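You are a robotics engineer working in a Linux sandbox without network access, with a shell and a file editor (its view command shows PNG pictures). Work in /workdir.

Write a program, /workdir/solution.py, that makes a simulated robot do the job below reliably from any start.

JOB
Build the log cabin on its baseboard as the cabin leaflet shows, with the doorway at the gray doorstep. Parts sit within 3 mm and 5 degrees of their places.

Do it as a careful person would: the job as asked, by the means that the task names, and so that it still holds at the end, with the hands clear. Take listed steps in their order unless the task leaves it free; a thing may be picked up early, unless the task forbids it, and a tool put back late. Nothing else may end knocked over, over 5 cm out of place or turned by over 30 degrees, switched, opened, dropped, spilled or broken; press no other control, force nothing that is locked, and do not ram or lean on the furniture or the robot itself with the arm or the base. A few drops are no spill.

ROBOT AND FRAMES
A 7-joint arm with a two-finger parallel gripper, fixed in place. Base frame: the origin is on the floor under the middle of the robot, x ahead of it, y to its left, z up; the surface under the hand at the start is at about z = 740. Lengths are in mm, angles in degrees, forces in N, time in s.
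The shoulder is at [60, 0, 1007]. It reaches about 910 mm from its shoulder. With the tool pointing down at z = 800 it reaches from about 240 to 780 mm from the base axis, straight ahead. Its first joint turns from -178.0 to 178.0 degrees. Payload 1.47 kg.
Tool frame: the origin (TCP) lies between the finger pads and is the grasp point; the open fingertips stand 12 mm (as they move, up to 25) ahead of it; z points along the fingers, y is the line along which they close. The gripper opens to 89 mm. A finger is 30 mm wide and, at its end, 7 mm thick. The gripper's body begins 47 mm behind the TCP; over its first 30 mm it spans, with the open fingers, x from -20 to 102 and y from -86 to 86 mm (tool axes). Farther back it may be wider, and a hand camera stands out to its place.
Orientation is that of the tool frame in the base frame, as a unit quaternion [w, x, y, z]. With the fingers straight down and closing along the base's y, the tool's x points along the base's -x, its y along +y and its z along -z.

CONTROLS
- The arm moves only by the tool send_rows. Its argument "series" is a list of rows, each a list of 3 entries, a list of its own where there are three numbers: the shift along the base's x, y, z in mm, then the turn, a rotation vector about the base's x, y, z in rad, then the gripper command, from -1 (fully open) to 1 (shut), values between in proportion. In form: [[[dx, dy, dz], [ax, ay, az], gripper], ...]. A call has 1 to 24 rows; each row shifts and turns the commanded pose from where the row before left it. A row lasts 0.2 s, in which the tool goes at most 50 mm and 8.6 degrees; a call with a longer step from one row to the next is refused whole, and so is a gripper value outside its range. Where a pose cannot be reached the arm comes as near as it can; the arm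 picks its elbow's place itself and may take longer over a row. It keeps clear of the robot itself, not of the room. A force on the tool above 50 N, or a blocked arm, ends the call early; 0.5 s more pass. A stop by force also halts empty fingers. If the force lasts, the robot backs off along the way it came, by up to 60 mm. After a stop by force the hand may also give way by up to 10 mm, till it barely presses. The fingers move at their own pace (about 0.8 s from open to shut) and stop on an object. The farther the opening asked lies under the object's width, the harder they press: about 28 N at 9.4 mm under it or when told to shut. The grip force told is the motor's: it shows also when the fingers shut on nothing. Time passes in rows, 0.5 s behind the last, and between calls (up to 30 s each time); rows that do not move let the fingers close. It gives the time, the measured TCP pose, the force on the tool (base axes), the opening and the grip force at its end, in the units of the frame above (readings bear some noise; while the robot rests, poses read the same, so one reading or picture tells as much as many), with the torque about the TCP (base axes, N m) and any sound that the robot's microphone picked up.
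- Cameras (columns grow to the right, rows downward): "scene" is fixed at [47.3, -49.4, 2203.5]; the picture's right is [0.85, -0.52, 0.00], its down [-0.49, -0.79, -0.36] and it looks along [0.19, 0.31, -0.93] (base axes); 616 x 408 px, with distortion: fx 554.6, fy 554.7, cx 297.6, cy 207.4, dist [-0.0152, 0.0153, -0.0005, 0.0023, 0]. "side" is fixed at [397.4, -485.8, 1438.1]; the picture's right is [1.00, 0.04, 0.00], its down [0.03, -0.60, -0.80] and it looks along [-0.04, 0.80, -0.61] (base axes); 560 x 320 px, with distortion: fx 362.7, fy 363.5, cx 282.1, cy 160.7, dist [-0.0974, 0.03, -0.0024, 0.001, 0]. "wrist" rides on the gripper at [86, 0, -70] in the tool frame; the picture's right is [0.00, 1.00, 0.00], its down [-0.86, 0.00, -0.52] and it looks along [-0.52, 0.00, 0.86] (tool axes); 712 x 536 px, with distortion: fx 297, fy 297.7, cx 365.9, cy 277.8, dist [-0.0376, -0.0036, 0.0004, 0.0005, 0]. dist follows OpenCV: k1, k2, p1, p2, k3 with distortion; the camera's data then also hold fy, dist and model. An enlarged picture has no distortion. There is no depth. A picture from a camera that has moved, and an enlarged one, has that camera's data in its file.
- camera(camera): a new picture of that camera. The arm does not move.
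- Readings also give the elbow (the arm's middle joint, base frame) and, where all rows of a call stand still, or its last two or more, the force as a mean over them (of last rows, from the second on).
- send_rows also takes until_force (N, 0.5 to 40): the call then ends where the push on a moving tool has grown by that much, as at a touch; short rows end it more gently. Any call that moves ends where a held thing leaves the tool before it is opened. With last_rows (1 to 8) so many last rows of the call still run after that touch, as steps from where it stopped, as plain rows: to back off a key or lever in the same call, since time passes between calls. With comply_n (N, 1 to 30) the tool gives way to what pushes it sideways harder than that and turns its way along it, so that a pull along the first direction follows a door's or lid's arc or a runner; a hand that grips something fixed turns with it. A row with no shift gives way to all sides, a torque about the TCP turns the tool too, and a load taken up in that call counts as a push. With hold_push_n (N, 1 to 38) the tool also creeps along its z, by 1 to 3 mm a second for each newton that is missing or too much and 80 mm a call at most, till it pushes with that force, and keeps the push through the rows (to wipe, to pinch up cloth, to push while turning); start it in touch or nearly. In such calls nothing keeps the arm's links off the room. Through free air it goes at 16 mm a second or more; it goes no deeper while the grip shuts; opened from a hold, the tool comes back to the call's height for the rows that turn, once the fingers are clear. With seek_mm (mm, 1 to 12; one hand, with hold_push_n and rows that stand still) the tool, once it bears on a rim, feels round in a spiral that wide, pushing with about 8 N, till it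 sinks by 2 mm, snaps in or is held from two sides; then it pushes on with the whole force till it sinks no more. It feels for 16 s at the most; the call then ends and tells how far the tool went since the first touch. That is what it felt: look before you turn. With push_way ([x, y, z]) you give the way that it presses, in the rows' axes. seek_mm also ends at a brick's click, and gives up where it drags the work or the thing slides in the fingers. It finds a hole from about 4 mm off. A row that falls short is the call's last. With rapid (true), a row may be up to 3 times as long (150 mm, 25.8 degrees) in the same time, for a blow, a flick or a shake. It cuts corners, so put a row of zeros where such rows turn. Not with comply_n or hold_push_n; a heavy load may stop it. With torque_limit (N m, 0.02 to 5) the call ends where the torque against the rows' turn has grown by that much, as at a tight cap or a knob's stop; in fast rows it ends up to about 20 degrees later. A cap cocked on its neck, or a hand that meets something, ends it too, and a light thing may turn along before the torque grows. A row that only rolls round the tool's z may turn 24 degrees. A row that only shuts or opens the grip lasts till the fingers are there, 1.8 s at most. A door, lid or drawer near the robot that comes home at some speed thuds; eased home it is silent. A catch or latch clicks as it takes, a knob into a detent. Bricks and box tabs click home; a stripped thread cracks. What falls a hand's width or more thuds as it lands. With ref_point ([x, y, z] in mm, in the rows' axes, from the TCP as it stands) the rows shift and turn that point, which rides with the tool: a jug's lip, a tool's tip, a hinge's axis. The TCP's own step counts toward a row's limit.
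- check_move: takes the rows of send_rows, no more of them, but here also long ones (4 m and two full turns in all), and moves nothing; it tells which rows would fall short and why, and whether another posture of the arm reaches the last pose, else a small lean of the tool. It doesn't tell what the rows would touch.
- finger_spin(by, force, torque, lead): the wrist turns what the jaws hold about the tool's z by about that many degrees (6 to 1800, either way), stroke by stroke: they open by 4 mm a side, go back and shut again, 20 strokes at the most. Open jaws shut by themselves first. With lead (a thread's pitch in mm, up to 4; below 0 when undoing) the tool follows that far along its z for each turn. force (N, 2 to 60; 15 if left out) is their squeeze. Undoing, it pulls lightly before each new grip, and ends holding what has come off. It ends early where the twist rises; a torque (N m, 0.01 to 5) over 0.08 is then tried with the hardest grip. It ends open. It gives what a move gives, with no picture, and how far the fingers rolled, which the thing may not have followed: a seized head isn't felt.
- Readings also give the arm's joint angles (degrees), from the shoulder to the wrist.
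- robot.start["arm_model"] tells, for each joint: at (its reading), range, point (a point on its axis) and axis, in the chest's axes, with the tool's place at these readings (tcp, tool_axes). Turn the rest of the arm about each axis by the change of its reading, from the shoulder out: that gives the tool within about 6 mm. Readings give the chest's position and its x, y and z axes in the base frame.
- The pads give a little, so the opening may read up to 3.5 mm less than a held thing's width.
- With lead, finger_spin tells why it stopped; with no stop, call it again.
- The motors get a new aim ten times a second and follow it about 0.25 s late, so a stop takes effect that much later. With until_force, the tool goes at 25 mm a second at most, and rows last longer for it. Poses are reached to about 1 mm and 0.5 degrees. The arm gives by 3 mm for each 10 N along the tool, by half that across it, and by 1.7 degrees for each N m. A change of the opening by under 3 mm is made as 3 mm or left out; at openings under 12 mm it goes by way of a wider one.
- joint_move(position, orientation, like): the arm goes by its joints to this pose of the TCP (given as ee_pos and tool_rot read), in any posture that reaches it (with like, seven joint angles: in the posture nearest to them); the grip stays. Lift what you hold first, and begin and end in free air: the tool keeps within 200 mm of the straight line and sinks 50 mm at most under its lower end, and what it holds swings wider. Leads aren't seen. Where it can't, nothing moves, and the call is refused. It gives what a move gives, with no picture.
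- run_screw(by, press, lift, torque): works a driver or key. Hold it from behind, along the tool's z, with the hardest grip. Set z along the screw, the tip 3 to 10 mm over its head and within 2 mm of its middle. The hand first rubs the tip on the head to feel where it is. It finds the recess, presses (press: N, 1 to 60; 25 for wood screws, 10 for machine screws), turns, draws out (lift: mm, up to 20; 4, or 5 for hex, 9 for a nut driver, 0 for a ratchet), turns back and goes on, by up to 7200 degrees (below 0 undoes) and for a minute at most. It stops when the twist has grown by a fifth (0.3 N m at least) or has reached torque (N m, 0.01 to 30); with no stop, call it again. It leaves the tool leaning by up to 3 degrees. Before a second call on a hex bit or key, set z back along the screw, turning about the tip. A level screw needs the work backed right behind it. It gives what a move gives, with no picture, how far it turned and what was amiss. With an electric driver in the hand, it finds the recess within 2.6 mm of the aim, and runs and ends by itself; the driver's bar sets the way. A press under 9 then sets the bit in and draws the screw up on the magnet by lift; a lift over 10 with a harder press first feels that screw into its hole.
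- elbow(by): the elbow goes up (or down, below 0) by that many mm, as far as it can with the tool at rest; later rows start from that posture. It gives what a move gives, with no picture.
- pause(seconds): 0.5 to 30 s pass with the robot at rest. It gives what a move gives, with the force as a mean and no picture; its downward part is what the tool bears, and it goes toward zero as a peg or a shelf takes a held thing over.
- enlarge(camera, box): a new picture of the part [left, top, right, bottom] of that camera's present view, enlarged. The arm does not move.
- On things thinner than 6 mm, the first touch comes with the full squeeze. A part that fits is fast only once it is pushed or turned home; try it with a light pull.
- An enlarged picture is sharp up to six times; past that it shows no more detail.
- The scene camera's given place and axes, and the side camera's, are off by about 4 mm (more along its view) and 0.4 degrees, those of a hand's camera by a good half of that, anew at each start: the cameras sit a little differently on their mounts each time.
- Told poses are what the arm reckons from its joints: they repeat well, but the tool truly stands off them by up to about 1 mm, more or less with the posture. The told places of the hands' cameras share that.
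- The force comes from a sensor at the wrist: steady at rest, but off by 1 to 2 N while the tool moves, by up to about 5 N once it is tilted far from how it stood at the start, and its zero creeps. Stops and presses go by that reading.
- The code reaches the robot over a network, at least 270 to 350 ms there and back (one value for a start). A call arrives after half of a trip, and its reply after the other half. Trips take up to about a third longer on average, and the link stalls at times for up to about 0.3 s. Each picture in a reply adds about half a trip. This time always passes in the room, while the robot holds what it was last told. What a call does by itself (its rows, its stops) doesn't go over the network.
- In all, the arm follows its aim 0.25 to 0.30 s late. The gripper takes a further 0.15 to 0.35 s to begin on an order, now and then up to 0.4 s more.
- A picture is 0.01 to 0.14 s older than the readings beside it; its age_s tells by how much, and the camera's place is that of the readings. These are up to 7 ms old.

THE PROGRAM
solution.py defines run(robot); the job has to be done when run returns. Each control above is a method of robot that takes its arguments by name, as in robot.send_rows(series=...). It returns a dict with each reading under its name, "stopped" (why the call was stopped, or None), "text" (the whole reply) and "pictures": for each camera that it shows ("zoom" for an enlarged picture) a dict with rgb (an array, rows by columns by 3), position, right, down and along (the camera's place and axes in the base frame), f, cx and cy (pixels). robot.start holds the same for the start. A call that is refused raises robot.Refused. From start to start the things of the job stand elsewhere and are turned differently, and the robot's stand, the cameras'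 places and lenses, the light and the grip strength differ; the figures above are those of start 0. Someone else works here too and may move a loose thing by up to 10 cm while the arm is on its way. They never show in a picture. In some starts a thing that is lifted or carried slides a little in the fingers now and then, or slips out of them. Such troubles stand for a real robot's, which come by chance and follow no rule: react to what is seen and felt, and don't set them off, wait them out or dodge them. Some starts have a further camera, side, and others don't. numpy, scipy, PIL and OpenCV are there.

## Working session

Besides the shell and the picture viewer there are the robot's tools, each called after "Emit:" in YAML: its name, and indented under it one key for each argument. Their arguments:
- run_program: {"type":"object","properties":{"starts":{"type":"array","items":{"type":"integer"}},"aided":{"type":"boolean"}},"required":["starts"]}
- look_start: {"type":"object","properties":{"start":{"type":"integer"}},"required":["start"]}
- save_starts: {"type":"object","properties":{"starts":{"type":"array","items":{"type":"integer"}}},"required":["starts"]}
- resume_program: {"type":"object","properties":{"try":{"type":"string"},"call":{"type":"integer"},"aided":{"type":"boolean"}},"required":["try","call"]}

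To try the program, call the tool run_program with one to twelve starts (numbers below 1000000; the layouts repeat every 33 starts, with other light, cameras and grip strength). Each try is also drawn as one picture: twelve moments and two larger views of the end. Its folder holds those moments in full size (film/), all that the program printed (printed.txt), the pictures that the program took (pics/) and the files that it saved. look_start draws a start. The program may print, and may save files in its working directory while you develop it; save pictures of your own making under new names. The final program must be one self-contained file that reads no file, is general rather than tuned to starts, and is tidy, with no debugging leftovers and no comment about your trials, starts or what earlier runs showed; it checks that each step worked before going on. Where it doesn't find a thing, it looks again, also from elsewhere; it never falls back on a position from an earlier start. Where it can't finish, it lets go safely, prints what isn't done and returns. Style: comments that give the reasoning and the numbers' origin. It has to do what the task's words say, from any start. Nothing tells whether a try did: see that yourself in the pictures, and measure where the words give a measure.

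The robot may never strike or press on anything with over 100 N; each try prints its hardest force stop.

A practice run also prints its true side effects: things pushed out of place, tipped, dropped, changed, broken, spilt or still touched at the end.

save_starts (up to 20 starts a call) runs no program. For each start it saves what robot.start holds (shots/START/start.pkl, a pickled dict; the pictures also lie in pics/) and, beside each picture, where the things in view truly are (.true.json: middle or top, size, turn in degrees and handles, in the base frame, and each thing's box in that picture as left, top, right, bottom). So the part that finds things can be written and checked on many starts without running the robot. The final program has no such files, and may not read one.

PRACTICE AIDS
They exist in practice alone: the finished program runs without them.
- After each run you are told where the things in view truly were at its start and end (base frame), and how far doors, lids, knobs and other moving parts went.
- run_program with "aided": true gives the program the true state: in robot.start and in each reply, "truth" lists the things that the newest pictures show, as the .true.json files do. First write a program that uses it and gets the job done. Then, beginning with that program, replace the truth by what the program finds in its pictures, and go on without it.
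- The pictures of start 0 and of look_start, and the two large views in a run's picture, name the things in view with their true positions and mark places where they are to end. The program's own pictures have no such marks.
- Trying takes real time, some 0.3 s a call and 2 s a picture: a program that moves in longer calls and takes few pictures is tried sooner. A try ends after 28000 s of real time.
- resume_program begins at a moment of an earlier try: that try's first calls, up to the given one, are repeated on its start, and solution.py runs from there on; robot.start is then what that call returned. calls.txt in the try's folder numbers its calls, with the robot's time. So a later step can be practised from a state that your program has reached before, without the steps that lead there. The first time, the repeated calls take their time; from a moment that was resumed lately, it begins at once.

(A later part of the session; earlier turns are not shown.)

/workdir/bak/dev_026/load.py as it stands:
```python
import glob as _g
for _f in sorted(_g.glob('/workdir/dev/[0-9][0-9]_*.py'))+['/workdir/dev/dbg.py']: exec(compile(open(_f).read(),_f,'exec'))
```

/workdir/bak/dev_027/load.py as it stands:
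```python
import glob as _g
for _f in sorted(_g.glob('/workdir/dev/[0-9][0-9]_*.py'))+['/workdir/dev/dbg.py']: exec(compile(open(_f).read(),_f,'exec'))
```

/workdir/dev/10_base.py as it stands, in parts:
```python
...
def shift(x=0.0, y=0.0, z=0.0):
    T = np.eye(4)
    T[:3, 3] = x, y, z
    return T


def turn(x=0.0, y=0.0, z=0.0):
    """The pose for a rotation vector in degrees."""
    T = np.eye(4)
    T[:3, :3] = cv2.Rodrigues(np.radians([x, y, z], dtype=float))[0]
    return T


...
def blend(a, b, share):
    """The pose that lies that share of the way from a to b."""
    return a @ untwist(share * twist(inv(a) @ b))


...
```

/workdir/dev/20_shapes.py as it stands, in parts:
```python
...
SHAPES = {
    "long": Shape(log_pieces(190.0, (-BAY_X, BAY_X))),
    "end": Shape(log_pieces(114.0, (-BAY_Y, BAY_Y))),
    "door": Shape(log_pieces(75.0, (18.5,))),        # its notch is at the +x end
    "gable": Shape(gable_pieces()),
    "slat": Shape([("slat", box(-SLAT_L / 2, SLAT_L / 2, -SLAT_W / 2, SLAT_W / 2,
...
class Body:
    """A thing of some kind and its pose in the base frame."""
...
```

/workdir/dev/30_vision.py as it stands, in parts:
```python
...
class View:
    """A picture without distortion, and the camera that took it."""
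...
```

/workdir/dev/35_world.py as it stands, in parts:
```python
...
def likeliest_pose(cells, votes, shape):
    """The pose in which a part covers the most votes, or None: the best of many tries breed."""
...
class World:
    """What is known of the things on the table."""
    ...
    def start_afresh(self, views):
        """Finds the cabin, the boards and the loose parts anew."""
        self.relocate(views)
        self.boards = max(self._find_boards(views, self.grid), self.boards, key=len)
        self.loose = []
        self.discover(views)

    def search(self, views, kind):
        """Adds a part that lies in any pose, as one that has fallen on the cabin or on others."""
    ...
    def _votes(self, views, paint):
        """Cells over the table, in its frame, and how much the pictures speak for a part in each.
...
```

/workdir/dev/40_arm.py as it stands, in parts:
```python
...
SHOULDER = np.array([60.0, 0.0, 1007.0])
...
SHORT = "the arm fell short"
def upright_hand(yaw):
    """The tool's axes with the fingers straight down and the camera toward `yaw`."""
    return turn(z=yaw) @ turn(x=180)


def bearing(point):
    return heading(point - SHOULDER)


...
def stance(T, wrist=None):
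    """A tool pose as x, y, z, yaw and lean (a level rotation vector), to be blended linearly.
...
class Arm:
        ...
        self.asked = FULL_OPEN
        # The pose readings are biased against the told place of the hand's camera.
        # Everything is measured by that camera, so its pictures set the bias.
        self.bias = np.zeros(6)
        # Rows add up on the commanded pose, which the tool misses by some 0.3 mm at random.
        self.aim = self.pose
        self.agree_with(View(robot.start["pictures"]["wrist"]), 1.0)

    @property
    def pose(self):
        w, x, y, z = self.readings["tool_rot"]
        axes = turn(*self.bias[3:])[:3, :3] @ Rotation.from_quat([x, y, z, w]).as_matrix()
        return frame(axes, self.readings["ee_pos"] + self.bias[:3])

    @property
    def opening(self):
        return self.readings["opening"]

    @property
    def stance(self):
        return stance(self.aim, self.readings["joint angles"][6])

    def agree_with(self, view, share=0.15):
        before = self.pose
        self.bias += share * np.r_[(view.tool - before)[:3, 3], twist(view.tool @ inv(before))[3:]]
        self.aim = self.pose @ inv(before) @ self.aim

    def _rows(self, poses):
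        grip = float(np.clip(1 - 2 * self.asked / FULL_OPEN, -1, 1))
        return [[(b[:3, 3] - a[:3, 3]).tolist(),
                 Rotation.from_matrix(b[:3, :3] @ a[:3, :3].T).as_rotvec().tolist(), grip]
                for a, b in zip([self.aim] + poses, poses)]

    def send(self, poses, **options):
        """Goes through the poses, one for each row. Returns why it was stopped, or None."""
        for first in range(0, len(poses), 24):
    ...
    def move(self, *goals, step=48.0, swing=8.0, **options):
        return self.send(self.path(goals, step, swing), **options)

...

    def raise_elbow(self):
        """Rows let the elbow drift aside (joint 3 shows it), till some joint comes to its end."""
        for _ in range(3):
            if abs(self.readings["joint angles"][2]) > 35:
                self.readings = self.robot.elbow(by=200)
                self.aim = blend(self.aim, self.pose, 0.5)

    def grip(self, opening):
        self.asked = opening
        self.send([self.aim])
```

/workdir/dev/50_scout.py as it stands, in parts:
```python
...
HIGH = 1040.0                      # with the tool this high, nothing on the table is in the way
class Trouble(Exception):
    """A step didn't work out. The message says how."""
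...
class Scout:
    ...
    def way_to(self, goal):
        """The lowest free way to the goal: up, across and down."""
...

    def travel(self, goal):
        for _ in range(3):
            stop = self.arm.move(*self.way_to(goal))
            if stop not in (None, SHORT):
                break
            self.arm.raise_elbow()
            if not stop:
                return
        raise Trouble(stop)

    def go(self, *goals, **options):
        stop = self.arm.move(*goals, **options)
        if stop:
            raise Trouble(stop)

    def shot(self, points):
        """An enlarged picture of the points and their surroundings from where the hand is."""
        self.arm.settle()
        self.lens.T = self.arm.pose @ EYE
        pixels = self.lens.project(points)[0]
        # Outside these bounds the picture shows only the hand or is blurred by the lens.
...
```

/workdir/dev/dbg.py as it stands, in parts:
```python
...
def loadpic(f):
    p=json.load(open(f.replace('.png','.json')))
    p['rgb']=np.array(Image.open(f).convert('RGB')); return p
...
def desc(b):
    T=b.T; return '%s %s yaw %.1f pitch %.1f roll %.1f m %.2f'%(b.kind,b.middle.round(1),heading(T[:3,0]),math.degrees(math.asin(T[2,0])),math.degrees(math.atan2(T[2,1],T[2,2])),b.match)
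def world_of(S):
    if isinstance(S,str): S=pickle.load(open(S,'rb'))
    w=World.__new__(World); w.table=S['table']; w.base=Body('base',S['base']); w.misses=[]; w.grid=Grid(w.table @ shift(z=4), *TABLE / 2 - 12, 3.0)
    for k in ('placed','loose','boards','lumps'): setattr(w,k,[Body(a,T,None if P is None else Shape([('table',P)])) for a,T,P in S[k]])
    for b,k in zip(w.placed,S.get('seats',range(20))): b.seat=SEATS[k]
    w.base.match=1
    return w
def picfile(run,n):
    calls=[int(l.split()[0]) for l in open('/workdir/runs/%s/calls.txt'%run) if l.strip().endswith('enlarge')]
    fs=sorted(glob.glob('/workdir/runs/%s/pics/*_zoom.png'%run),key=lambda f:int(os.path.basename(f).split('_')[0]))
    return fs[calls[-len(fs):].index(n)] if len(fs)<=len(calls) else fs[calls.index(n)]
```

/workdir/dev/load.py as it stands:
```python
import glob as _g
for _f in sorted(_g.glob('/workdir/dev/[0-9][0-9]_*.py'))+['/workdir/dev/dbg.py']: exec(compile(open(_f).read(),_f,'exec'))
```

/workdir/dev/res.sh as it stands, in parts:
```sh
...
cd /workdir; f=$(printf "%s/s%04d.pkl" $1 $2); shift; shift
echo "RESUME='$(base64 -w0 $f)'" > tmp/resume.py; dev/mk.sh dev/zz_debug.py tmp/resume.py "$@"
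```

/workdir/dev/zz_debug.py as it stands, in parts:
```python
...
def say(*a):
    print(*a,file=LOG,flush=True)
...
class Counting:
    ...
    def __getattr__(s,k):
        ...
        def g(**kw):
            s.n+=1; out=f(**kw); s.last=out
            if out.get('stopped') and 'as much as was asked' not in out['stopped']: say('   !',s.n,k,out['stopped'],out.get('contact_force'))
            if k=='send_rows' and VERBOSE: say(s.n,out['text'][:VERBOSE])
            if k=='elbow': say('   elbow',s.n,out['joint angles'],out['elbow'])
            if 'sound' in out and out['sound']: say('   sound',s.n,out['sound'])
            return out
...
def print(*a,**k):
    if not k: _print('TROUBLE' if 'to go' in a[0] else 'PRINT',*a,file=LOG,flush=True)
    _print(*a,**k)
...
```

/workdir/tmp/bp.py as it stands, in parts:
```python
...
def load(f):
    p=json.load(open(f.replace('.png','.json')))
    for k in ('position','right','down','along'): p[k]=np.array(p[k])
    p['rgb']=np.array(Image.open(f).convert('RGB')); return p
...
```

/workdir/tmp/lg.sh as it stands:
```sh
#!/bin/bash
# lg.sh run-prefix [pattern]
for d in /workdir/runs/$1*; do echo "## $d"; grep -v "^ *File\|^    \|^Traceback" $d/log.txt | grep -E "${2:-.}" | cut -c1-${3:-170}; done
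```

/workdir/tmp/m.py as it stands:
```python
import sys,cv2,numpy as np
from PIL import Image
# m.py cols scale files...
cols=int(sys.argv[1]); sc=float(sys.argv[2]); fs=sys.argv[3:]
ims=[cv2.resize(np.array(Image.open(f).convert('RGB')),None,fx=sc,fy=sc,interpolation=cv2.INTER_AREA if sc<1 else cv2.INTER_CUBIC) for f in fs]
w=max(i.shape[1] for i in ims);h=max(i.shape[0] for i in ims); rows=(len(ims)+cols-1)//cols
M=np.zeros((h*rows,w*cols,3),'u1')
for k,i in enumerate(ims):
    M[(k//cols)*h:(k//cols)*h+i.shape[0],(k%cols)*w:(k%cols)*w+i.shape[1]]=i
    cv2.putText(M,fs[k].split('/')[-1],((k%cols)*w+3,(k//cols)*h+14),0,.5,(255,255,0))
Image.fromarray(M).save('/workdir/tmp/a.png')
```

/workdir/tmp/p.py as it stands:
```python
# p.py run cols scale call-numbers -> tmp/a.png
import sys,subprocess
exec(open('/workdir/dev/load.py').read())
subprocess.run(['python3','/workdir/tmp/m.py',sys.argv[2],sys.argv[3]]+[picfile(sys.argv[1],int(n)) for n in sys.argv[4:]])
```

```bash
cd /workdir; tmp/lg.sh 030_start23 "." 170 | head -60
```

```text
## /workdir/runs/030_start23
   elbow 19 [-81.7, -32.7, 121.3, 76.8, 27.6, 70.6, 43.7] [78.0, 186.1, 1239.0]
   elbow 20 [-97.1, -24.6, 146.3, 78.0, 11.2, 66.8, 52.3] [109.1, 156.9, 1255.0]
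   elbow 21 [-97.0, -24.6, 146.2, 78.0, 11.3, 66.8, 52.3] [109.1, 156.9, 1255.0]
   elbow 25 [-89.0, 1.9, 138.4, 104.7, -10.2, 69.9, 52.1] [94.0, 30.0, 1301.1]
   elbow 26 [-89.0, 1.9, 138.4, 104.7, -10.2, 69.9, 52.1] [94.0, 30.0, 1301.1]
   elbow 27 [-89.0, 1.9, 138.4, 104.7, -10.2, 69.9, 52.1] [94.0, 30.0, 1301.1]
   elbow 31 [-140.8, 29.4, 166.4, 130.4, -12.5, 68.6, 30.0] [-9.0, -72.1, 1287.0]
   elbow 32 [-140.7, 29.4, 166.3, 130.4, -12.6, 68.6, 30.0] [-9.2, -73.2, 1287.0]
   elbow 33 [-140.7, 29.4, 166.3, 130.5, -12.6, 68.6, 30.0] [-9.2, -73.2, 1287.0]
   elbow 37 [-173.5, 31.9, 160.7, 131.4, -8.3, 68.5, -8.9] [-50.0, -30.0, 1282.2]
   elbow 38 [-173.4, 32.0, 160.6, 131.4, -8.4, 68.5, -8.9] [-50.0, -30.0, 1282.2]
   elbow 39 [-173.4, 32.0, 160.6, 131.4, -8.4, 68.5, -8.9] [-50.0, -30.0, 1282.2]
   elbow 43 [-154.4, 12.8, 114.2, 108.4, -4.8, 68.6, -39.2] [41.1, -61.9, 1298.0]
   elbow 44 [-154.3, 12.8, 114.1, 108.3, -4.8, 68.7, -39.1] [40.9, -61.9, 1297.0]
   elbow 45 [-154.3, 12.8, 114.1, 108.3, -4.8, 68.7, -39.1] [40.9, -61.9, 1297.0]
   short: from [ 416.3 -332.8 1064.7    0.     0.1  -11. ] [-154.3, 12.8, 114.1, 108.3, -4.8, 68.7, -39.1] 
   to [224.6 109.6 987.4  -0.1  -0.1 -36. ] strain 0.82 
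   at [230.8  95.2 988.8  -0.2  -0.1 -34.8] [-95.6, 94.8, 175.1, 172.6, -39.8, 96.5, 78.1] [-0.4, 0.1, -0.1]
   elbow 49 [-95.7, 94.8, 175.1, 172.5, -39.8, 96.5, 78.0] [35.0, -295.1, 1035.2]
   elbow 50 [-95.7, 94.8, 175.1, 172.5, -39.8, 96.5, 78.0] [35.0, -295.1, 1035.2]
   elbow 51 [-95.7, 94.8, 175.1, 172.5, -39.8, 96.5, 78.0] [35.0, -295.1, 1035.2]
   short: from [230.6  95.2 988.9  -0.1  -0.  -34.7] [-95.7, 94.8, 175.1, 172.5, -39.8, 96.5, 78.0] 
   to [224.6 109.6 987.4  -0.1  -0.1 -36. ] strain 0.82 
   at [230.6  95.2 989.   -0.1  -0.  -34.7] [-95.7, 94.8, 175.1, 172.5, -39.8, 96.5, 78.0] [-0.5, 0.2, -0.1]
   elbow 53 [-95.7, 94.8, 175.1, 172.5, -39.8, 96.5, 78.0] [35.0, -295.1, 1035.2]
   elbow 54 [-95.7, 94.8, 175.1, 172.5, -39.8, 96.5, 78.0] [35.0, -295.1, 1035.2]
   elbow 55 [-95.7, 94.8, 175.1, 172.5, -39.8, 96.5, 78.0] [35.0, -295.1, 1035.2]
   short: from [230.6  95.2 989.   -0.1  -0.  -34.7] [-95.7, 94.8, 175.1, 172.5, -39.8, 96.5, 78.0] 
   to [224.6 109.6 987.4  -0.1  -0.1 -36. ] strain 0.82 
   at [230.6  95.2 989.   -0.1  -0.  -34.7] [-95.7, 94.8, 175.1, 172.5, -39.8, 96.5, 78.0] [-0.2, 0.2, -0.1]
   elbow 57 [-95.7, 94.8, 175.1, 172.5, -39.8, 96.5, 78.0] [35.0, -295.1, 1035.2]
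   elbow 58 [-95.7, 94.8, 175.1, 172.5, -39.8, 96.5, 78.0] [35.0, -295.1, 1035.2]
   elbow 59 [-95.7, 94.8, 175.1, 172.5, -39.8, 96.5, 78.0] [35.0, -295.1, 1035.2]
TROUBLE With 20 parts to go: the arm fell short.
   elbow 62 [-153.0, 35.6, 110.5, 105.0, -25.4, 91.3, -35.9] [-56.1, -113.9, 1256.0]
   elbow 63 [-170.5, 17.3, 115.6, 106.2, -8.9, 85.8, -50.5] [3.0, -57.9, 1292.7]
   elbow 64 [-170.4, 17.4, 115.5, 106.1, -9.0, 85.9, -50.5] [3.0, -57.9, 1292.7]
   elbow 68 [-173.5, 52.8, 150.6, 135.3, -15.0, 92.5, -11.4] [-142.0, -48.9, 1221.0]
   elbow 69 [-173.4, 52.9, 150.6, 135.3, -15.1, 92.5, -11.3] [-141.9, -49.0, 1220.1]
   elbow 70 [-173.4, 52.9, 150.6, 135.3, -15.1, 92.5, -11.3] [-141.9, -49.0, 1220.1]
   elbow 74 [-142.4, 57.4, 168.0, 143.5, -5.2, 87.2, 32.6] [-106.9, -143.0, 1208.0]
   elbow 75 [-152.5, 56.1, 173.6, 143.5, 0.2, 87.0, 25.7] [-127.0, -104.0, 1213.9]
   elbow 76 [-152.4, 56.1, 173.5, 143.5, 0.2, 87.0, 25.7] [-127.0, -104.0, 1213.9]
   elbow 80 [-102.4, 27.5, 162.4, 127.0, -7.1, 71.5, 65.1] [56.0, -91.9, 1290.1]
   elbow 81 [-102.4, 27.5, 162.4, 127.0, -7.1, 71.5, 65.1] [56.0, -91.9, 1290.1]
   elbow 82 [-102.4, 27.5, 162.4, 127.0, -7.1, 71.5, 65.1] [56.0, -91.9, 1290.1]
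   elbow 86 [-83.0, -17.4, 145.3, 83.5, 11.2, 74.3, 63.9] [74.1, 132.0, 1274.2]
   elbow 87 [-83.0, -17.4, 145.3, 83.5, 11.2, 74.3, 63.9] [74.1, 132.0, 1274.2]
   elbow 88 [-83.0, -17.4, 145.3, 83.5, 11.2, 74.3, 63.9] [74.1, 132.0, 1274.2]
   elbow 92 [-124.5, -19.9, 170.3, 81.4, 14.2, 65.1, 46.1] [151.0, 116.9, 1265.0]
   elbow 93 [-124.4, -19.9, 170.1, 81.4, 14.3, 65.1, 46.1] [151.0, 116.9, 1265.0]
   elbow 94 [-124.4, -19.9, 170.1, 81.4, 14.3, 65.1, 46.1] [151.0, 116.9, 1265.0]
   elbow 98 [-107.5, 0.0, 143.9, 102.0, 4.6, 71.4, 37.0] [101.9, 31.0, 1300.1]
   elbow 99 [-107.5, 0.0, 143.9, 102.0, 4.6, 71.4, 37.0] [101.9, 31.0, 1300.1]
   elbow 100 [-107.5, 0.0, 143.9, 102.0, 4.6, 71.4, 37.0] [101.9, 31.0, 1300.1]
   elbow 104 [-129.4, 22.3, 144.9, 119.3, -6.6, 74.4, 20.5] [38.1, -74.0, 1294.0]
   elbow 105 [-146.5, 19.1, 158.7, 119.4, -0.3, 74.0, 14.9] [28.9, -43.0, 1300.2]
   elbow 106 [-146.4, 19.1, 158.6, 119.4, -0.3, 74.0, 14.9] [28.9, -43.0, 1300.2]
   elbow 110 [-154.4, 16.3, 136.6, 112.5, -3.3, 78.9, -14.3] [35.0, -52.0, 1299.0]
```

```bash
cd /workdir && python3 - <<'EOF'
def sub(p,old,new):
    s=open(p).read(); assert s.count(old)==1,(p,old,s.count(old)); open(p,'w').write(s.replace(old,new))
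def between(p,a,b,new):
    s=open(p).read(); i=s.index(a); j=s.index(b,i) if b else len(s); open(p,'w').write(s[:i]+new+s[j:])
A='dev/40_arm.py'; S='dev/50_scout.py'
between(A,'    def raise_elbow(','    def grip(','''    @property
    def winding(self):
        """Rows let joints 1 and 3 drift against each other, till one of them comes to its end."""
        return abs(self.readings["joint angles"][2])

    def raise_elbow(self):
        if self.winding > 35:
            self.readings = self.robot.elbow(by=200)
            self.aim = blend(self.aim, self.pose, 0.5)

    def unwind(self, T):
        """Goes by the joints to a pose in free air, in a posture like that of the start."""
        ahead = bearing(T[:3, 3])
        x, y, z, w = Rotation.from_matrix(T[:3, :3]).as_quat()
        self.readings = self.robot.joint_move(
            position=T[:3, 3].tolist(), orientation=[w, x, y, z],
            like=[ahead, 0.0, 0.0, 100.0, 0.0, 80.0, ahead - stance(T)[3]])
        self.aim = self.pose

''')
between(S,'    def travel(','    def go(','''    def travel(self, goal):
        arm = self.arm
        for first in (True, False):
            stop = arm.move(*self.way_to(goal))
            if stop not in (None, SHORT):
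                break
            arm.raise_elbow()
            if not stop and (arm.winding < 70 or not first):
                return
            if first:
                # A move by the joints may sink by 50 mm, so the hand goes up for it.
                ahead = bearing(arm.aim[:3, 3])
                rest = shift(*SHOULDER[:2], HIGH + 60) @ turn(z=ahead) @ shift(x=460) @ upright_hand(0)
                stop = arm.move(*self.way_to(rest))
                if stop not in (None, SHORT) or arm.pose[2, 3] < HIGH - 80:
                    break
                arm.unwind(rest)
        raise Trouble(stop)

''')
D='dev/zz_debug.py'
sub(D,"if k=='elbow': say('   elbow',s.n,out['joint angles'],out['elbow'])","if k=='joint_move': say('   unwind',s.n,j0,out['joint angles'],out['text'][:60])")
sub(D,"s.n+=1; out=f(**kw)","s.n+=1; j0=s.last.get('joint angles'); out=f(**kw)")
EOF
tmp/lg.sh 030_start1/ "." 170 | grep -v "elbow\|fetch\|line_up\|   to \|   at " | head -90
```

```text
## /workdir/runs/030_start1/calls.txt
## /workdir/runs/030_start1/film
## /workdir/runs/030_start1/film.png
## /workdir/runs/030_start1/k0088.pkl
## /workdir/runs/030_start1/k0151.pkl
## /workdir/runs/030_start1/k0276.pkl
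## /workdir/runs/030_start1/k0305.pkl
## /workdir/runs/030_start1/k0450.pkl
## /workdir/runs/030_start1/k0551.pkl
## /workdir/runs/030_start1/k0676.pkl
## /workdir/runs/030_start1/k0786.pkl
## /workdir/runs/030_start1/k0799.pkl
## /workdir/runs/030_start1/k0952.pkl
## /workdir/runs/030_start1/k1105.pkl
## /workdir/runs/030_start1/k1208.pkl
## /workdir/runs/030_start1/k1361.pkl
## /workdir/runs/030_start1/k1374.pkl
## /workdir/runs/030_start1/log.txt
## /workdir/runs/030_start1/o0145.jpg
## /workdir/runs/030_start1/o0224.jpg
## /workdir/runs/030_start1/o0232.jpg
## /workdir/runs/030_start1/o0238.jpg
## /workdir/runs/030_start1/o0244.jpg
## /workdir/runs/030_start1/o0247.jpg
## /workdir/runs/030_start1/o0270.jpg
## /workdir/runs/030_start1/o0391.jpg
## /workdir/runs/030_start1/o0394.jpg
## /workdir/runs/030_start1/o0413.jpg
## /workdir/runs/030_start1/o0422.jpg
## /workdir/runs/030_start1/o0425.jpg
## /workdir/runs/030_start1/o0444.jpg
## /workdir/runs/030_start1/o0504.jpg
## /workdir/runs/030_start1/o0512.jpg
## /workdir/runs/030_start1/o0515.jpg
## /workdir/runs/030_start1/o0518.jpg
## /workdir/runs/030_start1/o0521.jpg
## /workdir/runs/030_start1/o0545.jpg
## /workdir/runs/030_start1/o0611.jpg
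## /workdir/runs/030_start1/o0614.jpg
## /workdir/runs/030_start1/o0658.jpg
## /workdir/runs/030_start1/o0732.jpg
## /workdir/runs/030_start1/o0735.jpg
## /workdir/runs/030_start1/o0765.jpg
## /workdir/runs/030_start1/o0895.jpg
## /workdir/runs/030_start1/o0901.jpg
## /workdir/runs/030_start1/o0931.jpg
## /workdir/runs/030_start1/o1048.jpg
## /workdir/runs/030_start1/o1054.jpg
## /workdir/runs/030_start1/o1084.jpg
## /workdir/runs/030_start1/o1304.jpg
## /workdir/runs/030_start1/o1310.jpg
## /workdir/runs/030_start1/o1340.jpg
## /workdir/runs/030_start1/o1470.jpg
## /workdir/runs/030_start1/o1476.jpg
## /workdir/runs/030_start1/o1506.jpg
## /workdir/runs/030_start1/pics
## /workdir/runs/030_start1/printed.txt
## /workdir/runs/030_start1/s0069.pkl
## /workdir/runs/030_start1/s0081.pkl
## /workdir/runs/030_start1/s0125.pkl
## /workdir/runs/030_start1/s0206.pkl
## /workdir/runs/030_start1/s0238.pkl
## /workdir/runs/030_start1/s0247.pkl
## /workdir/runs/030_start1/s0364.pkl
## /workdir/runs/030_start1/s0387.pkl
## /workdir/runs/030_start1/s0394.pkl
## /workdir/runs/030_start1/s0425.pkl
## /workdir/runs/030_start1/s0485.pkl
## /workdir/runs/030_start1/s0515.pkl
## /workdir/runs/030_start1/s0521.pkl
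## /workdir/runs/030_start1/s0607.pkl
## /workdir/runs/030_start1/s0614.pkl
## /workdir/runs/030_start1/s0640.pkl
## /workdir/runs/030_start1/s0729.pkl
## /workdir/runs/030_start1/s0735.pkl
## /workdir/runs/030_start1/s0889.pkl
## /workdir/runs/030_start1/s0901.pkl
## /workdir/runs/030_start1/s1042.pkl
## /workdir/runs/030_start1/s1054.pkl
## /workdir/runs/030_start1/s1195.pkl
## /workdir/runs/030_start1/s1298.pkl
## /workdir/runs/030_start1/s1310.pkl
## /workdir/runs/030_start1/s1464.pkl
## /workdir/runs/030_start1/s1476.pkl
## /workdir/runs/030_start1/solution.pygrep: /workdir/runs/030_start1/calls.txt/log.txt: Not a directory
grep: /workdir/runs/030_start1/film/log.txt: No such file or directory
grep: /workdir/runs/030_start1/film.png/log.txt: Not a directory
grep: /workdir/runs/030_start1/k0088.pkl/log.txt: Not a directory
grep: /workdir/runs/030_start1/k0151.pkl/log.txt: Not a directory
grep: /workdir/runs/030_start1/k0276.pkl/log.txt: Not a directory
grep: /workdir/runs/030_start1/k0305.pkl/log.txt: Not a directory
grep: /workdir/runs/030_start1/k0450.pkl/log.txt: Not a directory
grep: /workdir/runs/030_start1/k0551.pkl/log.txt: Not a directory
grep: /workdir/runs/030_start1/k0676.pkl/log.txt: Not a directory
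grep: /workdir/runs/030_start1/k0786.pkl/log.txt: Not a directory
grep: /workdir/runs/030_start1/k0799.pkl/log.txt: Not a directory
grep: /workdir/runs/030_start1/k0952.pkl/log.txt: Not a directory
grep: /workdir/runs/030_start1/k1105.pkl/log.txt: Not a directory
grep: /workdir/runs/030_start1/k1208.pkl/log.txt: Not a directory
grep: /workdir/runs/030_start1/k1361.pkl/log.txt: Not a directory
grep: /workdir/runs/030_start1/k1374.pkl/log.txt: Not a directory
grep: /workdir/runs/030_start1/log.txt/log.txt: Not a directory
grep: /workdir/runs/030_start1/o0145.jpg/log.txt: Not a directory
grep: /workdir/runs/030_start1/o0224.jpg/log.txt: Not a directory
grep: /workdir/runs/030_start1/o0232.jpg/log.txt: Not a directory
grep: /workdir/runs/030_start1/o0238.jpg/log.txt: Not a directory
grep: /workdir/runs/030_start1/o0244.jpg/log.txt: Not a directory
grep: /workdir/runs/030_start1/o0247.jpg/log.txt: Not a directory
grep: /workdir/runs/030_start1/o0270.jpg/log.txt: Not a directory
grep: /workdir/runs/030_start1/o0391.jpg/log.txt: Not a directory
grep: /workdir/runs/030_start1/o0394.jpg/log.txt: Not a directory
grep: /workdir/runs/030_start1/o0413.jpg/log.txt: Not a directory
grep: /workdir/runs/030_start1/o0422.jpg/log.txt: Not a directory
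grep: /workdir/runs/030_start1/o0425.jpg/log.txt: Not a directory
grep: /workdir/runs/030_start1/o0444.jpg/log.txt: Not a directory
grep: /workdir/runs/030_start1/o0504.jpg/log.txt: Not a directory
grep: /workdir/runs/030_start1/o0512.jpg/log.txt: Not a directory
grep: /workdir/runs/030_start1/o0515.jpg/log.txt: Not a directory
grep: /workdir/runs/030_start1/o0518.jpg/log.txt: Not a directory
grep: /workdir/runs/030_start1/o0521.jpg/log.txt: Not a directory
grep: /workdir/runs/030_start1/o0545.jpg/log.txt: Not a directory
grep: /workdir/runs/030_start1/o0611.jpg/log.txt: Not a directory
grep: /workdir/runs/030_start1/o0614.jpg/log.txt: Not a directory
grep: /workdir/runs/030_start1/o0658.jpg/log.txt: Not a directory
grep: /workdir/runs/030_start1/o0732.jpg/log.txt: Not a directory
grep: /workdir/runs/030_start1/o0735.jpg/log.txt: Not a directory
grep: /workdir/runs/030_start1/o0765.jpg/log.txt: Not a directory
grep: /workdir/runs/030_start1/o0895.jpg/log.txt: Not a directory
grep: /workdir/runs/030_start1/o0901.jpg/log.txt: Not a directory
grep: /workdir/runs/030_start1/o0931.jpg/log.txt: Not a directory
grep: /workdir/runs/030_start1/o1048.jpg/log.txt: Not a directory
grep: /workdir/runs/030_start1/o1054.jpg/log.txt: Not a directory
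grep: /workdir/runs/030_start1/o1084.jpg/log.txt: Not a directory
grep: /workdir/runs/030_start1/o1304.jpg/log.txt: Not a directory
grep: /workdir/runs/030_start1/o1310.jpg/log.txt: Not a directory
grep: /workdir/runs/030_start1/o1340.jpg/log.txt: Not a directory
grep: /workdir/runs/030_start1/o1470.jpg/log.txt: Not a directory
grep: /workdir/runs/030_start1/o1476.jpg/log.txt: Not a directory
grep: /workdir/runs/030_start1/o1506.jpg/log.txt: Not a directory
grep: /workdir/runs/030_start1/pics/log.txt: No such file or directory
grep: /workdir/runs/030_start1/printed.txt/log.txt: Not a directory
grep: /workdir/runs/030_start1/s0069.pkl/log.txt: Not a directory
grep: /workdir/runs/030_start1/s0081.pkl/log.txt: Not a directory
grep: /workdir/runs/030_start1/s0125.pkl/log.txt: Not a directory
grep: /workdir/runs/030_start1/s0206.pkl/log.txt: Not a directory
grep: /workdir/runs/030_start1/s0238.pkl/log.txt: Not a directory
grep: /workdir/runs/030_start1/s0247.pkl/log.txt: Not a directory
grep: /workdir/runs/030_start1/s0364.pkl/log.txt: Not a directory
grep: /workdir/runs/030_start1/s0387.pkl/log.txt: Not a directory
grep: /workdir/runs/030_start1/s0394.pkl/log.txt: Not a directory
grep: /workdir/runs/030_start1/s0425.pkl/log.txt: Not a directory
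grep: /workdir/runs/030_start1/s0485.pkl/log.txt: Not a directory
grep: /workdir/runs/030_start1/s0515.pkl/log.txt: Not a directory
grep: /workdir/runs/030_start1/s0521.pkl/log.txt: Not a directory
grep: /workdir/runs/030_start1/s0607.pkl/log.txt: Not a directory
grep: /workdir/runs/030_start1/s0614.pkl/log.txt: Not a directory
grep: /workdir/runs/030_start1/s0640.pkl/log.txt: Not a directory
grep: /workdir/runs/030_start1/s0729.pkl/log.txt: Not a directory
grep: /workdir/runs/030_start1/s0735.pkl/log.txt: Not a directory
grep: /workdir/runs/030_start1/s0889.pkl/log.txt: Not a directory
grep: /workdir/runs/030_start1/s0901.pkl/log.txt: Not a directory
grep: /workdir/runs/030_start1/s1042.pkl/log.txt: Not a directory
grep: /workdir/runs/030_start1/s1054.pkl/log.txt: Not a directory
grep: /workdir/runs/030_start1/s1195.pkl/log.txt: Not a directory
grep: /workdir/runs/030_start1/s1298.pkl/log.txt: Not a directory
grep: /workdir/runs/030_start1/s1310.pkl/log.txt: Not a directory
grep: /workdir/runs/030_start1/s1464.pkl/log.txt: Not a directory
grep: /workdir/runs/030_start1/s1476.pkl/log.txt: Not a directory
grep: /workdir/runs/030_start1/solution.py/log.txt: Not a directory
```

```bash
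cd /workdir && cat > tmp/lg.sh <<'EOF'
#!/bin/bash
# lg.sh run [pattern] [width]   (run may hold a glob)
for d in /workdir/runs/$1; do echo "## $(basename $d)"; grep -v "^ *File\|^    \|^Traceback\|^   elbow\|^   to \|^   at " $d/log.txt | grep -E "${2:-.}" | sed 's/  */ /g; s/; the commanded pose.*//' | cut -c1-${3:-150}; done
EOF
tmp/lg.sh 030_start1 "." 130 | grep -v "fetch\|line_up\|stock:" | head -62
```

```text
## 030_start1
69 map base [409.3 373.3 756.3] yaw -42.9 pitch -0.1 roll -0.0 m 0.76 mount [-0.48, -1.53, 1.19, 0.02, 0.13, -0.04] tz 740.9 board
76 examine end [136.1 393.4 759.6] yaw 127.2 pitch 0.0 roll 0.0 m 0.61
TROUBLE With 20 parts to go: the end log isn't where it was seen.
TROUBLE With 20 parts to go: the end log isn't where it was seen.
125 stock done: missing {} surplus {} []
132 examine end [120.9 420.1 759.6] yaw 127.9 pitch -0.0 roll 0.0 m 0.62
141 pick end [120.5 420.1 759.6] yaw 127.8 pitch -0.0 roll 0.0 m 0.68 hold [ 5. 0. 17.7] lean 0 open 26.4 -> 14.4
146 DROP left end log of course 1 [-87.7 -0.3 46.1]
TROUBLE With 20 parts to go: chaos drop.
206 stock done: missing {} surplus {} ['end [350.4 438.8 776.8] yaw -132.7 pitch 0.0 roll -0.2 m 0.67']
212 examine end [350.5 438.8 776.1] yaw -132.6 pitch 0.1 roll -0.7 m 0.61
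221 pick end [350.8 439. 776.1] yaw -132.7 pitch 0.1 roll -0.7 m 0.52 hold [-0. 0. 17.7] lean 1 open 26.4 -> 14.4
 h -0.3 True
238 == left end log of course 1 off 0.45 [-0.3 1.2 -0.6 0.2 0. -0. ] m 0.60 t 375
247 == left end log of course 1 off 0.55 [-0.2 1.3 -1. 0.2 -0. 0.1] m 0.60 t 386
257 examine end [157.1 436.8 759.6] yaw 138.3 pitch -0.0 roll -0.0 m 0.52
266 pick end [156.6 436.3 759.6] yaw 138.3 pitch 0.0 roll -0.0 m 0.66 hold [ 0. 0. 17.7] lean 0 open 26.4 -> 14.4
271 DROP right end log of course 1 [63.1 38.6 93.1]
TROUBLE With 19 parts to go: chaos drop.
 short: from [ 58.1 335.4 1045.4 44.8 16.5 -14.9] [56.3, -51.4, 32.9, 144.7, 14.5, 62.9, 33.4] 
 short: from [ -91.5 484.4 1045.6 44.7 16.7 -14.7] [152.4, -2.8, -35.9, 110.5, -24.5, 65.1, 80.9] 
 short: from [ -91.4 484.3 1045.6 44.7 16.7 -14.7] [152.4, -2.8, -35.9, 110.5, -24.5, 65.1, 80.9] 
TROUBLE With 19 parts to go: the arm fell short.
364 stock done: missing {} surplus {} ['end [468.3 368.6 778.5] yaw -103.6 pitch -8.5 roll 92.1 m 0.64']
370 examine end [468.4 368.6 777.5] yaw -103.6 pitch -8.2 roll 92.6 m 0.66
379 pick end [468. 368.8 777.5] yaw -103.5 pitch -8.2 roll 92.6 m 0.61 hold [-0. 0. 20.3] lean 9 open 31.5 -> 19.6
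 h -4.8 False
387 put end [630.2 -45.9 756. ] yaw 46.7 pitch 0.1 roll 90.2 m 0.61
394 == left end log of course 1 off 0.50 [-0.4 1.2 -0.8 0.2 0.1 0.1] m 0.60 t 616
401 examine end [187.1 470. 759.6] yaw 138.3 pitch 0.0 roll 0.0 m 0.56
410 pick end [186.6 469.9 759.6] yaw 138.2 pitch 0.0 roll 0.0 m 0.67 hold [ 0. 0. 17.7] lean 0 open 26.4 -> 14.4
 h 0.3 True
425 == right end log of course 1 off 0.39 [-0.4 -0.9 -0.6 -0.1 0. -0.1] m 0.62 t 665
431 examine long [132.5 578.9 759.6] yaw 138.3 pitch 0.0 roll 0.0 m 0.59
440 pick long [131.9 578.7 759.6] yaw 138.1 pitch 0.0 roll 0.0 m 0.62 hold [-7. 0. 17.7] lean 0 open 26.4 -> 14.4
445 DROP back long log of course 2 [-1. 70.4 83.5]
TROUBLE With 18 parts to go: chaos drop.
485 stock done: missing {} surplus {} ['long [460.4 431.8 771.8] yaw -45.1 pitch -0.0 roll -0.0 m 0.78']
491 examine long [460.5 431.8 771.8] yaw -45.1 pitch -0.0 roll -0.0 m 0.59
500 pick long [459.8 431.9 771.8] yaw -45.1 pitch -0.0 roll -0.0 m 0.73 hold [-7. 0. 17.7] lean 0 open 26.4 -> 14.4
 h 0.5 True
515 == back long log of course 2 off 0.15 [ 0.4 0.2 0. -0.3 0.1 0.3] m 0.77 t 809
521 == back long log of course 2 off 0.16 [ 0.4 0.2 -0.2 -0.4 0.1 0.3] m 0.76 t 816
530 examine door [566.8 -97.3 750.6] yaw 142.9 pitch -0.0 roll -0.0 m 0.56
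542 pick door [566.9 -97.7 750.6] yaw 142.9 pitch -0.0 roll -0.0 m 0.50 hold [14.2 -0. 26. ] lean 20 open 26.4 -> 14.4
546 DROP left doorway log of course 2 [-71.9 23.8 104.2]
TROUBLE With 17 parts to go: chaos drop.
607 stock done: missing {'door': 1} surplus {} []
614 == back long log of course 2 off 0.20 [ 0.4 0.4 0.1 -0.4 0.1 0.2] m 0.75 t 967
624 examine door [321.2 565. 759.6] yaw -131.6 pitch -0.0 roll -0.0 m 0.64
633 pick door [320.8 564.5 759.6] yaw -131.7 pitch -0.0 roll -0.0 m 0.51 hold [13. -0. 17.7] lean 0 open 26.4 -> 14.4
 h -25.5 False
640 put door [231.3 447.5 759.1] yaw -134.8 pitch 0.0 roll -0.1 m 0.51
646 examine door [231.5 448.1 759.6] yaw -134.7 pitch -0.0 roll -0.0 m 0.72
655 pick door [231.2 447.2 759.6] yaw -134.5 pitch -0.0 roll -0.0 m 0.62 hold [13. 0. 17.7] lean 0 open 26.4 -> 14.4
 short: from [329.8 353.8 869.5 137.1 -0. 0.1] [54.0, 2.7, -1.5, 130.9, 0.5, 46.5, -85.1] 
TROUBLE With 17 parts to go: the arm fell short.
 short: from [357.1 383.5 818. 136.6 0.4 -0.2] [57.3, 15.1, -5.2, 124.8, 2.2, 39.6, -86.1] 
 h -12.9 False
676 put door [230.7 447.3 762. ] yaw 45.1 pitch 0.0 roll -0.2 m 0.62
729 stock done: missing {'door': 1} surplus {} []
```

```bash
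cd /workdir && tmp/lg.sh 030_start17 "." 130 | grep -v "fetch\|line_up\|stock:\| pick \| h " | sed -n 3,75p; python3 tmp/p.py 030_start1 3 0.65 $(grep enlarge runs/030_start1/calls.txt | awk '$1>551 && $1<=607 {print $1}' | tail -5)
```

```text
72 examine end [134.9 430.8 759.2] yaw 98.6 pitch -0.0 roll -0.0 m 0.68
85 DROP left end log of course 1 [-86.8 0. 46.5]
TROUBLE With 20 parts to go: chaos drop.
145 stock done: missing {} surplus {} ['end [380. 447.1 776.8] yaw 35.8 pitch -0.1 roll -0.2 m 0.68']
151 examine end [380.2 447. 776.9] yaw 35.8 pitch 0.0 roll -0.7 m 0.61
178 == left end log of course 1 off 0.20 [ 0.3 0.2 0.5 -0.1 0.1 -0. ] m 0.65 t 289
187 == left end log of course 1 off 0.15 [ 0.3 0.2 0.3 -0.1 0.1 -0. ] m 0.65 t 300
197 examine end [183. 467.3 759.2] yaw 134.9 pitch 0.0 roll -0.0 m 0.55
210 DROP right end log of course 1 [62.7 38.8 94.6]
TROUBLE With 19 parts to go: chaos drop.
270 stock done: missing {} surplus {} ['end [482.9 354.5 778.4] yaw -122.7 pitch -8.9 roll 92.3 m 0.67']
276 examine end [482.8 354.4 777.9] yaw -122.8 pitch -8.7 roll 92.5 m 0.71
292 put end [211. 390.2 757.3] yaw -135.0 pitch 0.1 roll 90.1 m 0.59
298 == left end log of course 1 off 0.13 [ 0.3 0.2 0.1 -0.2 0.1 -0. ] m 0.64 t 480
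305 examine end [214.8 499.2 759.2] yaw 135.0 pitch 0.0 roll 0.0 m 0.54
328 == right end log of course 1 off 0.30 [-0.6 -0.2 0.6 -0.1 0. 0.2] m 0.68 t 531
338 examine long [167. 611.1 759.2] yaw 135.0 pitch 0.0 roll 0.0 m 0.62
352 DROP back long log of course 2 [ 0.6 70.3 82.6]
TROUBLE With 18 parts to go: chaos drop.
395 stock done: missing {} surplus {} ['long [484.1 414.2 771.5] yaw 125.6 pitch -0.0 roll 0.0 m 0.74']
401 examine long [483.9 413.8 771.5] yaw 125.5 pitch 0.0 roll 0.0 m 0.61
425 == back long log of course 2 off 0.34 [ 0.4 -0.7 0.6 0.1 0. -0. ] m 0.78 t 694
431 == back long log of course 2 off 0.29 [ 0.4 -0.7 0.2 0.1 0. -0. ] m 0.78 t 702
443 examine door [283.8 515.4 759.2] yaw -135.0 pitch -0.0 roll 0.0 m 0.77
457 DROP left doorway log of course 2 [-79.6 24.7 104.8]
TROUBLE With 17 parts to go: chaos drop.
519 stock done: missing {} surplus {} ['door [396.1 393.2 776.7] yaw -166.2 pitch 7.8 roll -43.2 m 0.51']
528 examine door [396.2 392.7 776.2] yaw -165.9 pitch 7.2 roll -43.2 m 0.59
561 == left doorway log of course 2 off 0.40 [ 1.1 -0.2 0.5 0. 0.1 0.2] m 0.71 t 914
567 == back long log of course 2 off 0.21 [ 0.4 -0.4 0.2 -0. 0. -0.3] m 0.78 t 921
573 == left doorway log of course 2 off 0.39 [ 1. -0.2 0.5 0. 0.2 0.2] m 0.72 t 929
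580 examine door [624.6 -47.5 759.2] yaw -10.4 pitch -0.0 roll -0.0 m 0.73
593 DROP right doorway log of course 2 [ 58.4 -54.1 63.3]
TROUBLE With 16 parts to go: chaos drop.
655 stock done: missing {'door': 1} surplus {} []
661 == back long log of course 2 off 0.30 [ 0.4 -0.4 0.7 0. -0. -0.4] m 0.79 t 1075
667 == left doorway log of course 2 off 0.37 [ 1.1 -0.3 0.1 0. 0.2 0.2] m 0.72 t 1083
673 examine door [354.6 586. 759.2] yaw -135.0 pitch -0.0 roll 0.0 m 0.76
TROUBLE With 16 parts to go: the right doorway log of course 2 doesn't go in.
732 put door [195.8 462.9 759.5] yaw -44.8 pitch 0.2 roll 0.1 m 0.56
768 stock done: missing {} surplus {} ['door [413. 290.1 776.1] yaw -52.7 pitch 5.0 roll 89.8 m 0.53']
774 examine door [413.3 290.3 773.6] yaw -52.6 pitch 4.3 roll 89.8 m 0.57
790 put door [618.4 -64.2 759.4] yaw 39.7 pitch 0.1 roll 90.0 m 0.46
797 == back long log of course 2 off 0.07 [ 0.1 -0.1 0.2 -0.3 0. -0.1] m 0.78 t 1306
803 == left doorway log of course 2 off 0.32 [ 0.9 -0.2 0.3 0. 0.3 0.1] m 0.72 t 1314
809 examine door [623.7 -68.1 750.2] yaw 39.3 pitch -0.0 roll -0.0 m 0.49
 short: from [615.2 -78.6 775.9 39.3 -0. -0. ] [-24.4, 33.4, 18.1, 106.1, -14.8, 42.9, -37.3] 
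TROUBLE With 16 parts to go: stopped in row 3: the force on the tool changed by as much as was asked
 short: from [616.5 -78. 825.4 39.3 -0.1 -0.4] [-25.5, 28.4, 19.6, 105.7, -12.3, 47.7, -39.0] 
867 stock done: missing {} surplus {} []
873 == back long log of course 2 off 0.11 [ 0.2 -0. 0.3 -0.2 0.1 -0.1] m 0.78 t 1422
879 == left doorway log of course 2 off 0.40 [ 1.1 -0.2 0.5 0. 0.3 0.1] m 0.73 t 1430
885 examine door [195.6 462.8 759.2] yaw -44.7 pitch -0.0 roll 0.0 m 0.58
908 == right doorway log of course 2 off 0.31 [ 0.8 -0.5 0.2 0. 0.4 -0.2] m 0.73 t 1481
915 examine end [218.5 381.9 750.2] yaw 45.3 pitch 0.0 roll -0.0 m 0.72
939 == left end log of course 3 off 0.43 [-0.1 1.3 0.3 -0.2 0.1 -0.1] m 0.74 t 1533
946 examine end [111.8 602.5 759.2] yaw 134.9 pitch 0.0 roll 0.0 m 0.55
973 == right end log of course 3 off 0.29 [ 0.9 -0.2 0.1 -0. 0.2 0.1] m 0.74 t 1589
980 examine long [198.9 642.9 759.2] yaw 134.9 pitch 0.0 roll 0.0 m 0.61
995 DROP back long log of course 4 [ 0.3 60.4 91.2]
TROUBLE With 13 parts to go: chaos drop.
1038 stock done: missing {} surplus {} []
1045 == left end log of course 3 off 0.46 [-0.7 1.1 0.5 -0.2 0.1 0. ] m 0.75 t 1707
1051 == right end log of course 3 off 0.20 [ 0.5 0.1 0.4 -0.2 0.2 0.5] m 0.74 t 1716
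1058 examine long [230.8 674.4 759.2] yaw 134.9 pitch 0.0 roll 0.0 m 0.60
TROUBLE With 13 parts to go: the fingers shut to 0 mm on the long log.
1102 stock done: missing {} surplus {} []
1108 examine long [205.7 622.3 759.2] yaw 127.7 pitch 0.0 roll 0.0 m 0.62
1133 == back long log of course 4 off 0.13 [-0.1 0.1 -0.4 -0.5 0.1 -0.1] m 0.77 t 1853
1140 examine door [777.4 99.8 759.2] yaw -136.5 pitch -0.0 roll 0.0 m 0.76
1165 == left doorway log of course 4 off 0.63 [ 1.4 1.3 0.3 0. 0.3 -0.1] m 0.72 t 1913
1171 examine door [624.3 -68.1 747.7] yaw 39.0 pitch -0.0 roll 90.0 m 0.42
1190 put door [224.7 403.3 754.1] yaw 45.2 pitch 0.2 roll 89.9 m 0.40
```

View /workdir/tmp/a.png

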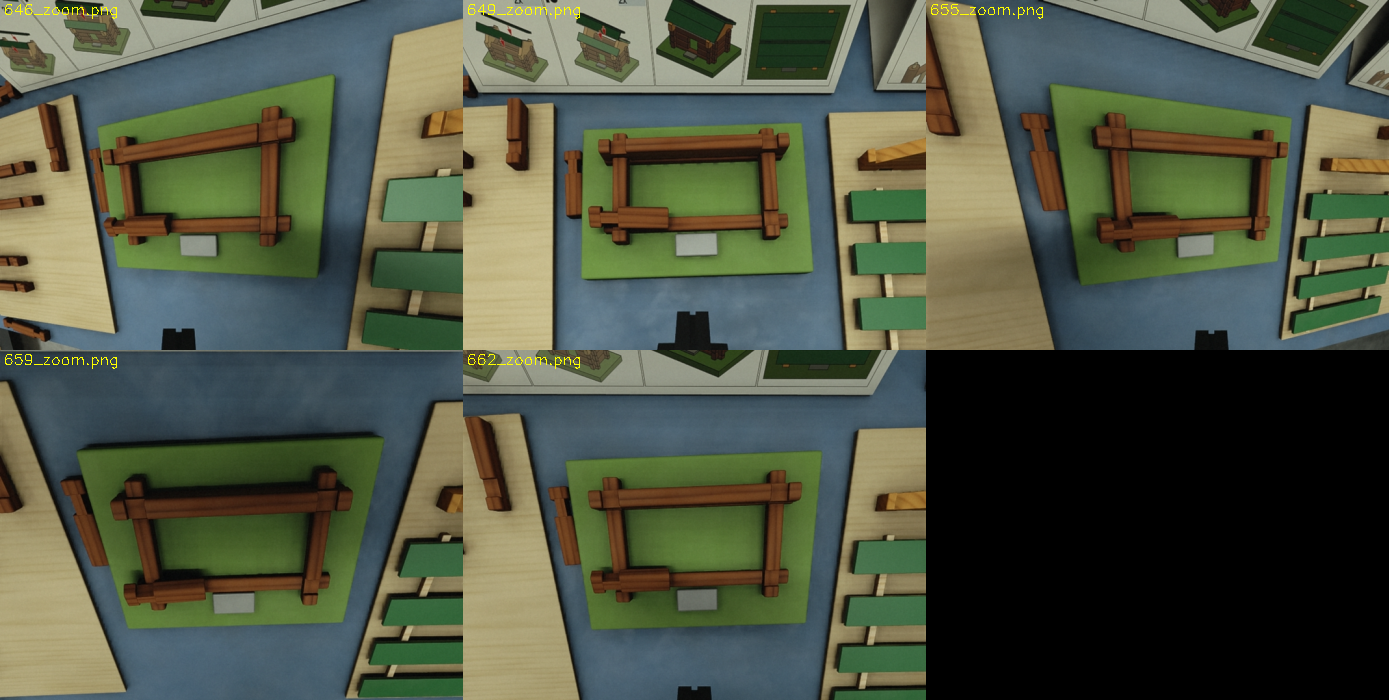

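```bash
cd /workdir && cat > tmp/t32.py <<'EOF'
exec(open('/workdir/dev/load.py').read())
import sys
def stock_views(run,n):
    S=pickle.load(open('runs/%s/k%04d.pkl'%(run,n),'rb')); w=world_of(S)
    calls=[int(l.split()[0]) for l in open('/workdir/runs/%s/calls.txt'%run) if l.strip().endswith('enlarge')]
    end=min(int(l.split()[0]) for l in open('runs/%s/log.txt'%run) if 'stock done' in l and int(l.split()[0])>n)
    return w,[View(loadpic(picfile(run,c)),0.0,S['mount'],S['cast']) for c in calls if n<c<=end]
if __name__=='__main__':
    w,views=stock_views(sys.argv[1],int(sys.argv[2]))
    w.start_afresh(views[:10]); print(w.missing,w.surplus,len(views))
    kind=list(w.missing)[0]
    cells,votes=w._votes(views,SHAPES[kind].paints[0]); print('seeds',(votes>=2).sum(),'max',votes.max())
    T=likeliest_pose(cells,votes,SHAPES[kind])
    if T is not None: print(desc(Body(kind,w.table@T)))
    _r=World.refit
    def refit(self,body,views,**k):
        d=desc(body); r=_r(self,body,views,**k); print(len(views),d,'->',desc(body)); return r
    World.refit=refit
    w.search(views,kind); print(w.missing)
    im=np.clip(votes.max(2).T[::-1]*25+75,0,255).astype('u1'); Image.fromarray(cv2.resize(im,None,fx=4,fy=4,interpolation=0)).save('tmp/a.png')
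EOF
python3 tmp/t32.py 030_start1 551; ls runs/030_start17/k*; python3 tmp/t32.py 030_start17 598
```

```text
Counter({'door': 1}) Counter() 15
seeds 338 max 9.0
door [345.1 400.5 787. ] yaw -38.0 pitch -14.2 roll -143.3 m 0.00
9 door [344.2 398.9 784.1] yaw -40.2 pitch -10.2 roll -0.1 m 0.47 -> door [344.2 398.8 784.2] yaw -40.3 pitch -9.6 roll 0.2 m 0.46
9 door [343.8 398.7 784. ] yaw 140.0 pitch 10.8 roll 0.0 m 0.45 -> door [343.9 398.6 784.2] yaw 139.8 pitch 9.9 roll -0.5 m 0.45
9 door [343.6 397.9 784.4] yaw -43.3 pitch -7.3 roll 89.5 m 0.40 -> door [343.3 397.4 785.1] yaw -44.1 pitch -6.4 roll 90.0 m 0.43
9 door [343.1 397.6 785.3] yaw 137.8 pitch 8.6 roll 90.1 m 0.52 -> door [343.1 397.5 785.4] yaw 137.6 pitch 8.2 roll 89.3 m 0.53
9 door [343.9 397.6 787.4] yaw -43.1 pitch -6.0 roll 44.3 m 0.46 -> door [343.7 397.6 787.7] yaw -43.4 pitch -5.1 roll 44.5 m 0.46
9 door [343.2 397.  786.5] yaw 136.2 pitch 6.4 roll 46.8 m 0.60 -> door [343.2 397.1 786.4] yaw 136.2 pitch 6.2 roll 47.5 m 0.61
9 door [343.6 398.7 783.2] yaw -41.0 pitch -12.1 roll -45.8 m 0.43 -> door [343.3 397.4 785.7] yaw -42.9 pitch -7.4 roll -46.7 m 0.43
9 door [343.7 397.5 787.9] yaw 136.6 pitch 6.2 roll -44.4 m 0.60 -> door [343.6 397.5 787.7] yaw 136.5 pitch 6.2 roll -44.8 m 0.60
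Counter({'door': 1})
runs/030_start17/k0090.pkl
runs/030_start17/k0215.pkl
runs/030_start17/k0357.pkl
runs/030_start17/k0462.pkl
runs/030_start17/k0598.pkl
runs/030_start17/k0732.pkl
runs/030_start17/k0823.pkl
runs/030_start17/k1000.pkl
runs/030_start17/k1067.pkl
runs/030_start17/k1222.pkl
runs/030_start17/k1235.pkl
runs/030_start17/k1248.pkl
runs/030_start17/k1261.pkl
runs/030_start17/k1274.pkl
runs/030_start17/k1293.pkl
runs/030_start17/k1306.pkl
runs/030_start17/k1319.pkl
Counter({'door': 1}) Counter() 15
seeds 763 max 11.0
door [418.7 297.2 780.5] yaw 125.5 pitch -14.3 roll 6.7 m 0.00
10 door [419.  297.6 782.4] yaw 126.8 pitch -16.7 roll 0.2 m 0.56 -> door [419.1 297.6 782.4] yaw 126.8 pitch -16.8 roll 0.1 m 0.56
10 door [419.2 297.6 782. ] yaw -53.6 pitch 17.1 roll 0.1 m 0.60 -> door [419.2 297.6 782. ] yaw -53.6 pitch 17.1 roll 0.4 m 0.60
10 door [420.7 299.4 783.8] yaw 126.6 pitch -17.3 roll 90.4 m 0.38 -> door [420.8 299.6 784.2] yaw 126.7 pitch -17.6 roll 90.4 m 0.38
10 door [420.6 299.5 784.2] yaw -53.7 pitch 17.4 roll 89.7 m 0.43 -> door [420.6 299.5 784.2] yaw -53.6 pitch 17.4 roll 89.6 m 0.44
10 door [419.9 298.3 783. ] yaw 128.6 pitch -16.4 roll 45.7 m 0.38 -> door [419.9 298.3 783.1] yaw 128.6 pitch -16.4 roll 45.5 m 0.38
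10 door [420.8 299.2 783.5] yaw -53.4 pitch 17.2 roll 44.4 m 0.45 -> door [420.7 299.2 783.3] yaw -53.4 pitch 17.2 roll 44.1 m 0.45
10 door [420.9 299.2 783. ] yaw 127.3 pitch -16.6 roll -44.5 m 0.37 -> door [420.9 299.2 783. ] yaw 127.2 pitch -16.5 roll -44.4 m 0.38
10 door [419.9 298.2 782.7] yaw -52.9 pitch 17.3 roll -45.5 m 0.37 -> door [419.9 298.3 782.9] yaw -52.7 pitch 17.6 roll -45.7 m 0.38
Counter({'door': 1})
```

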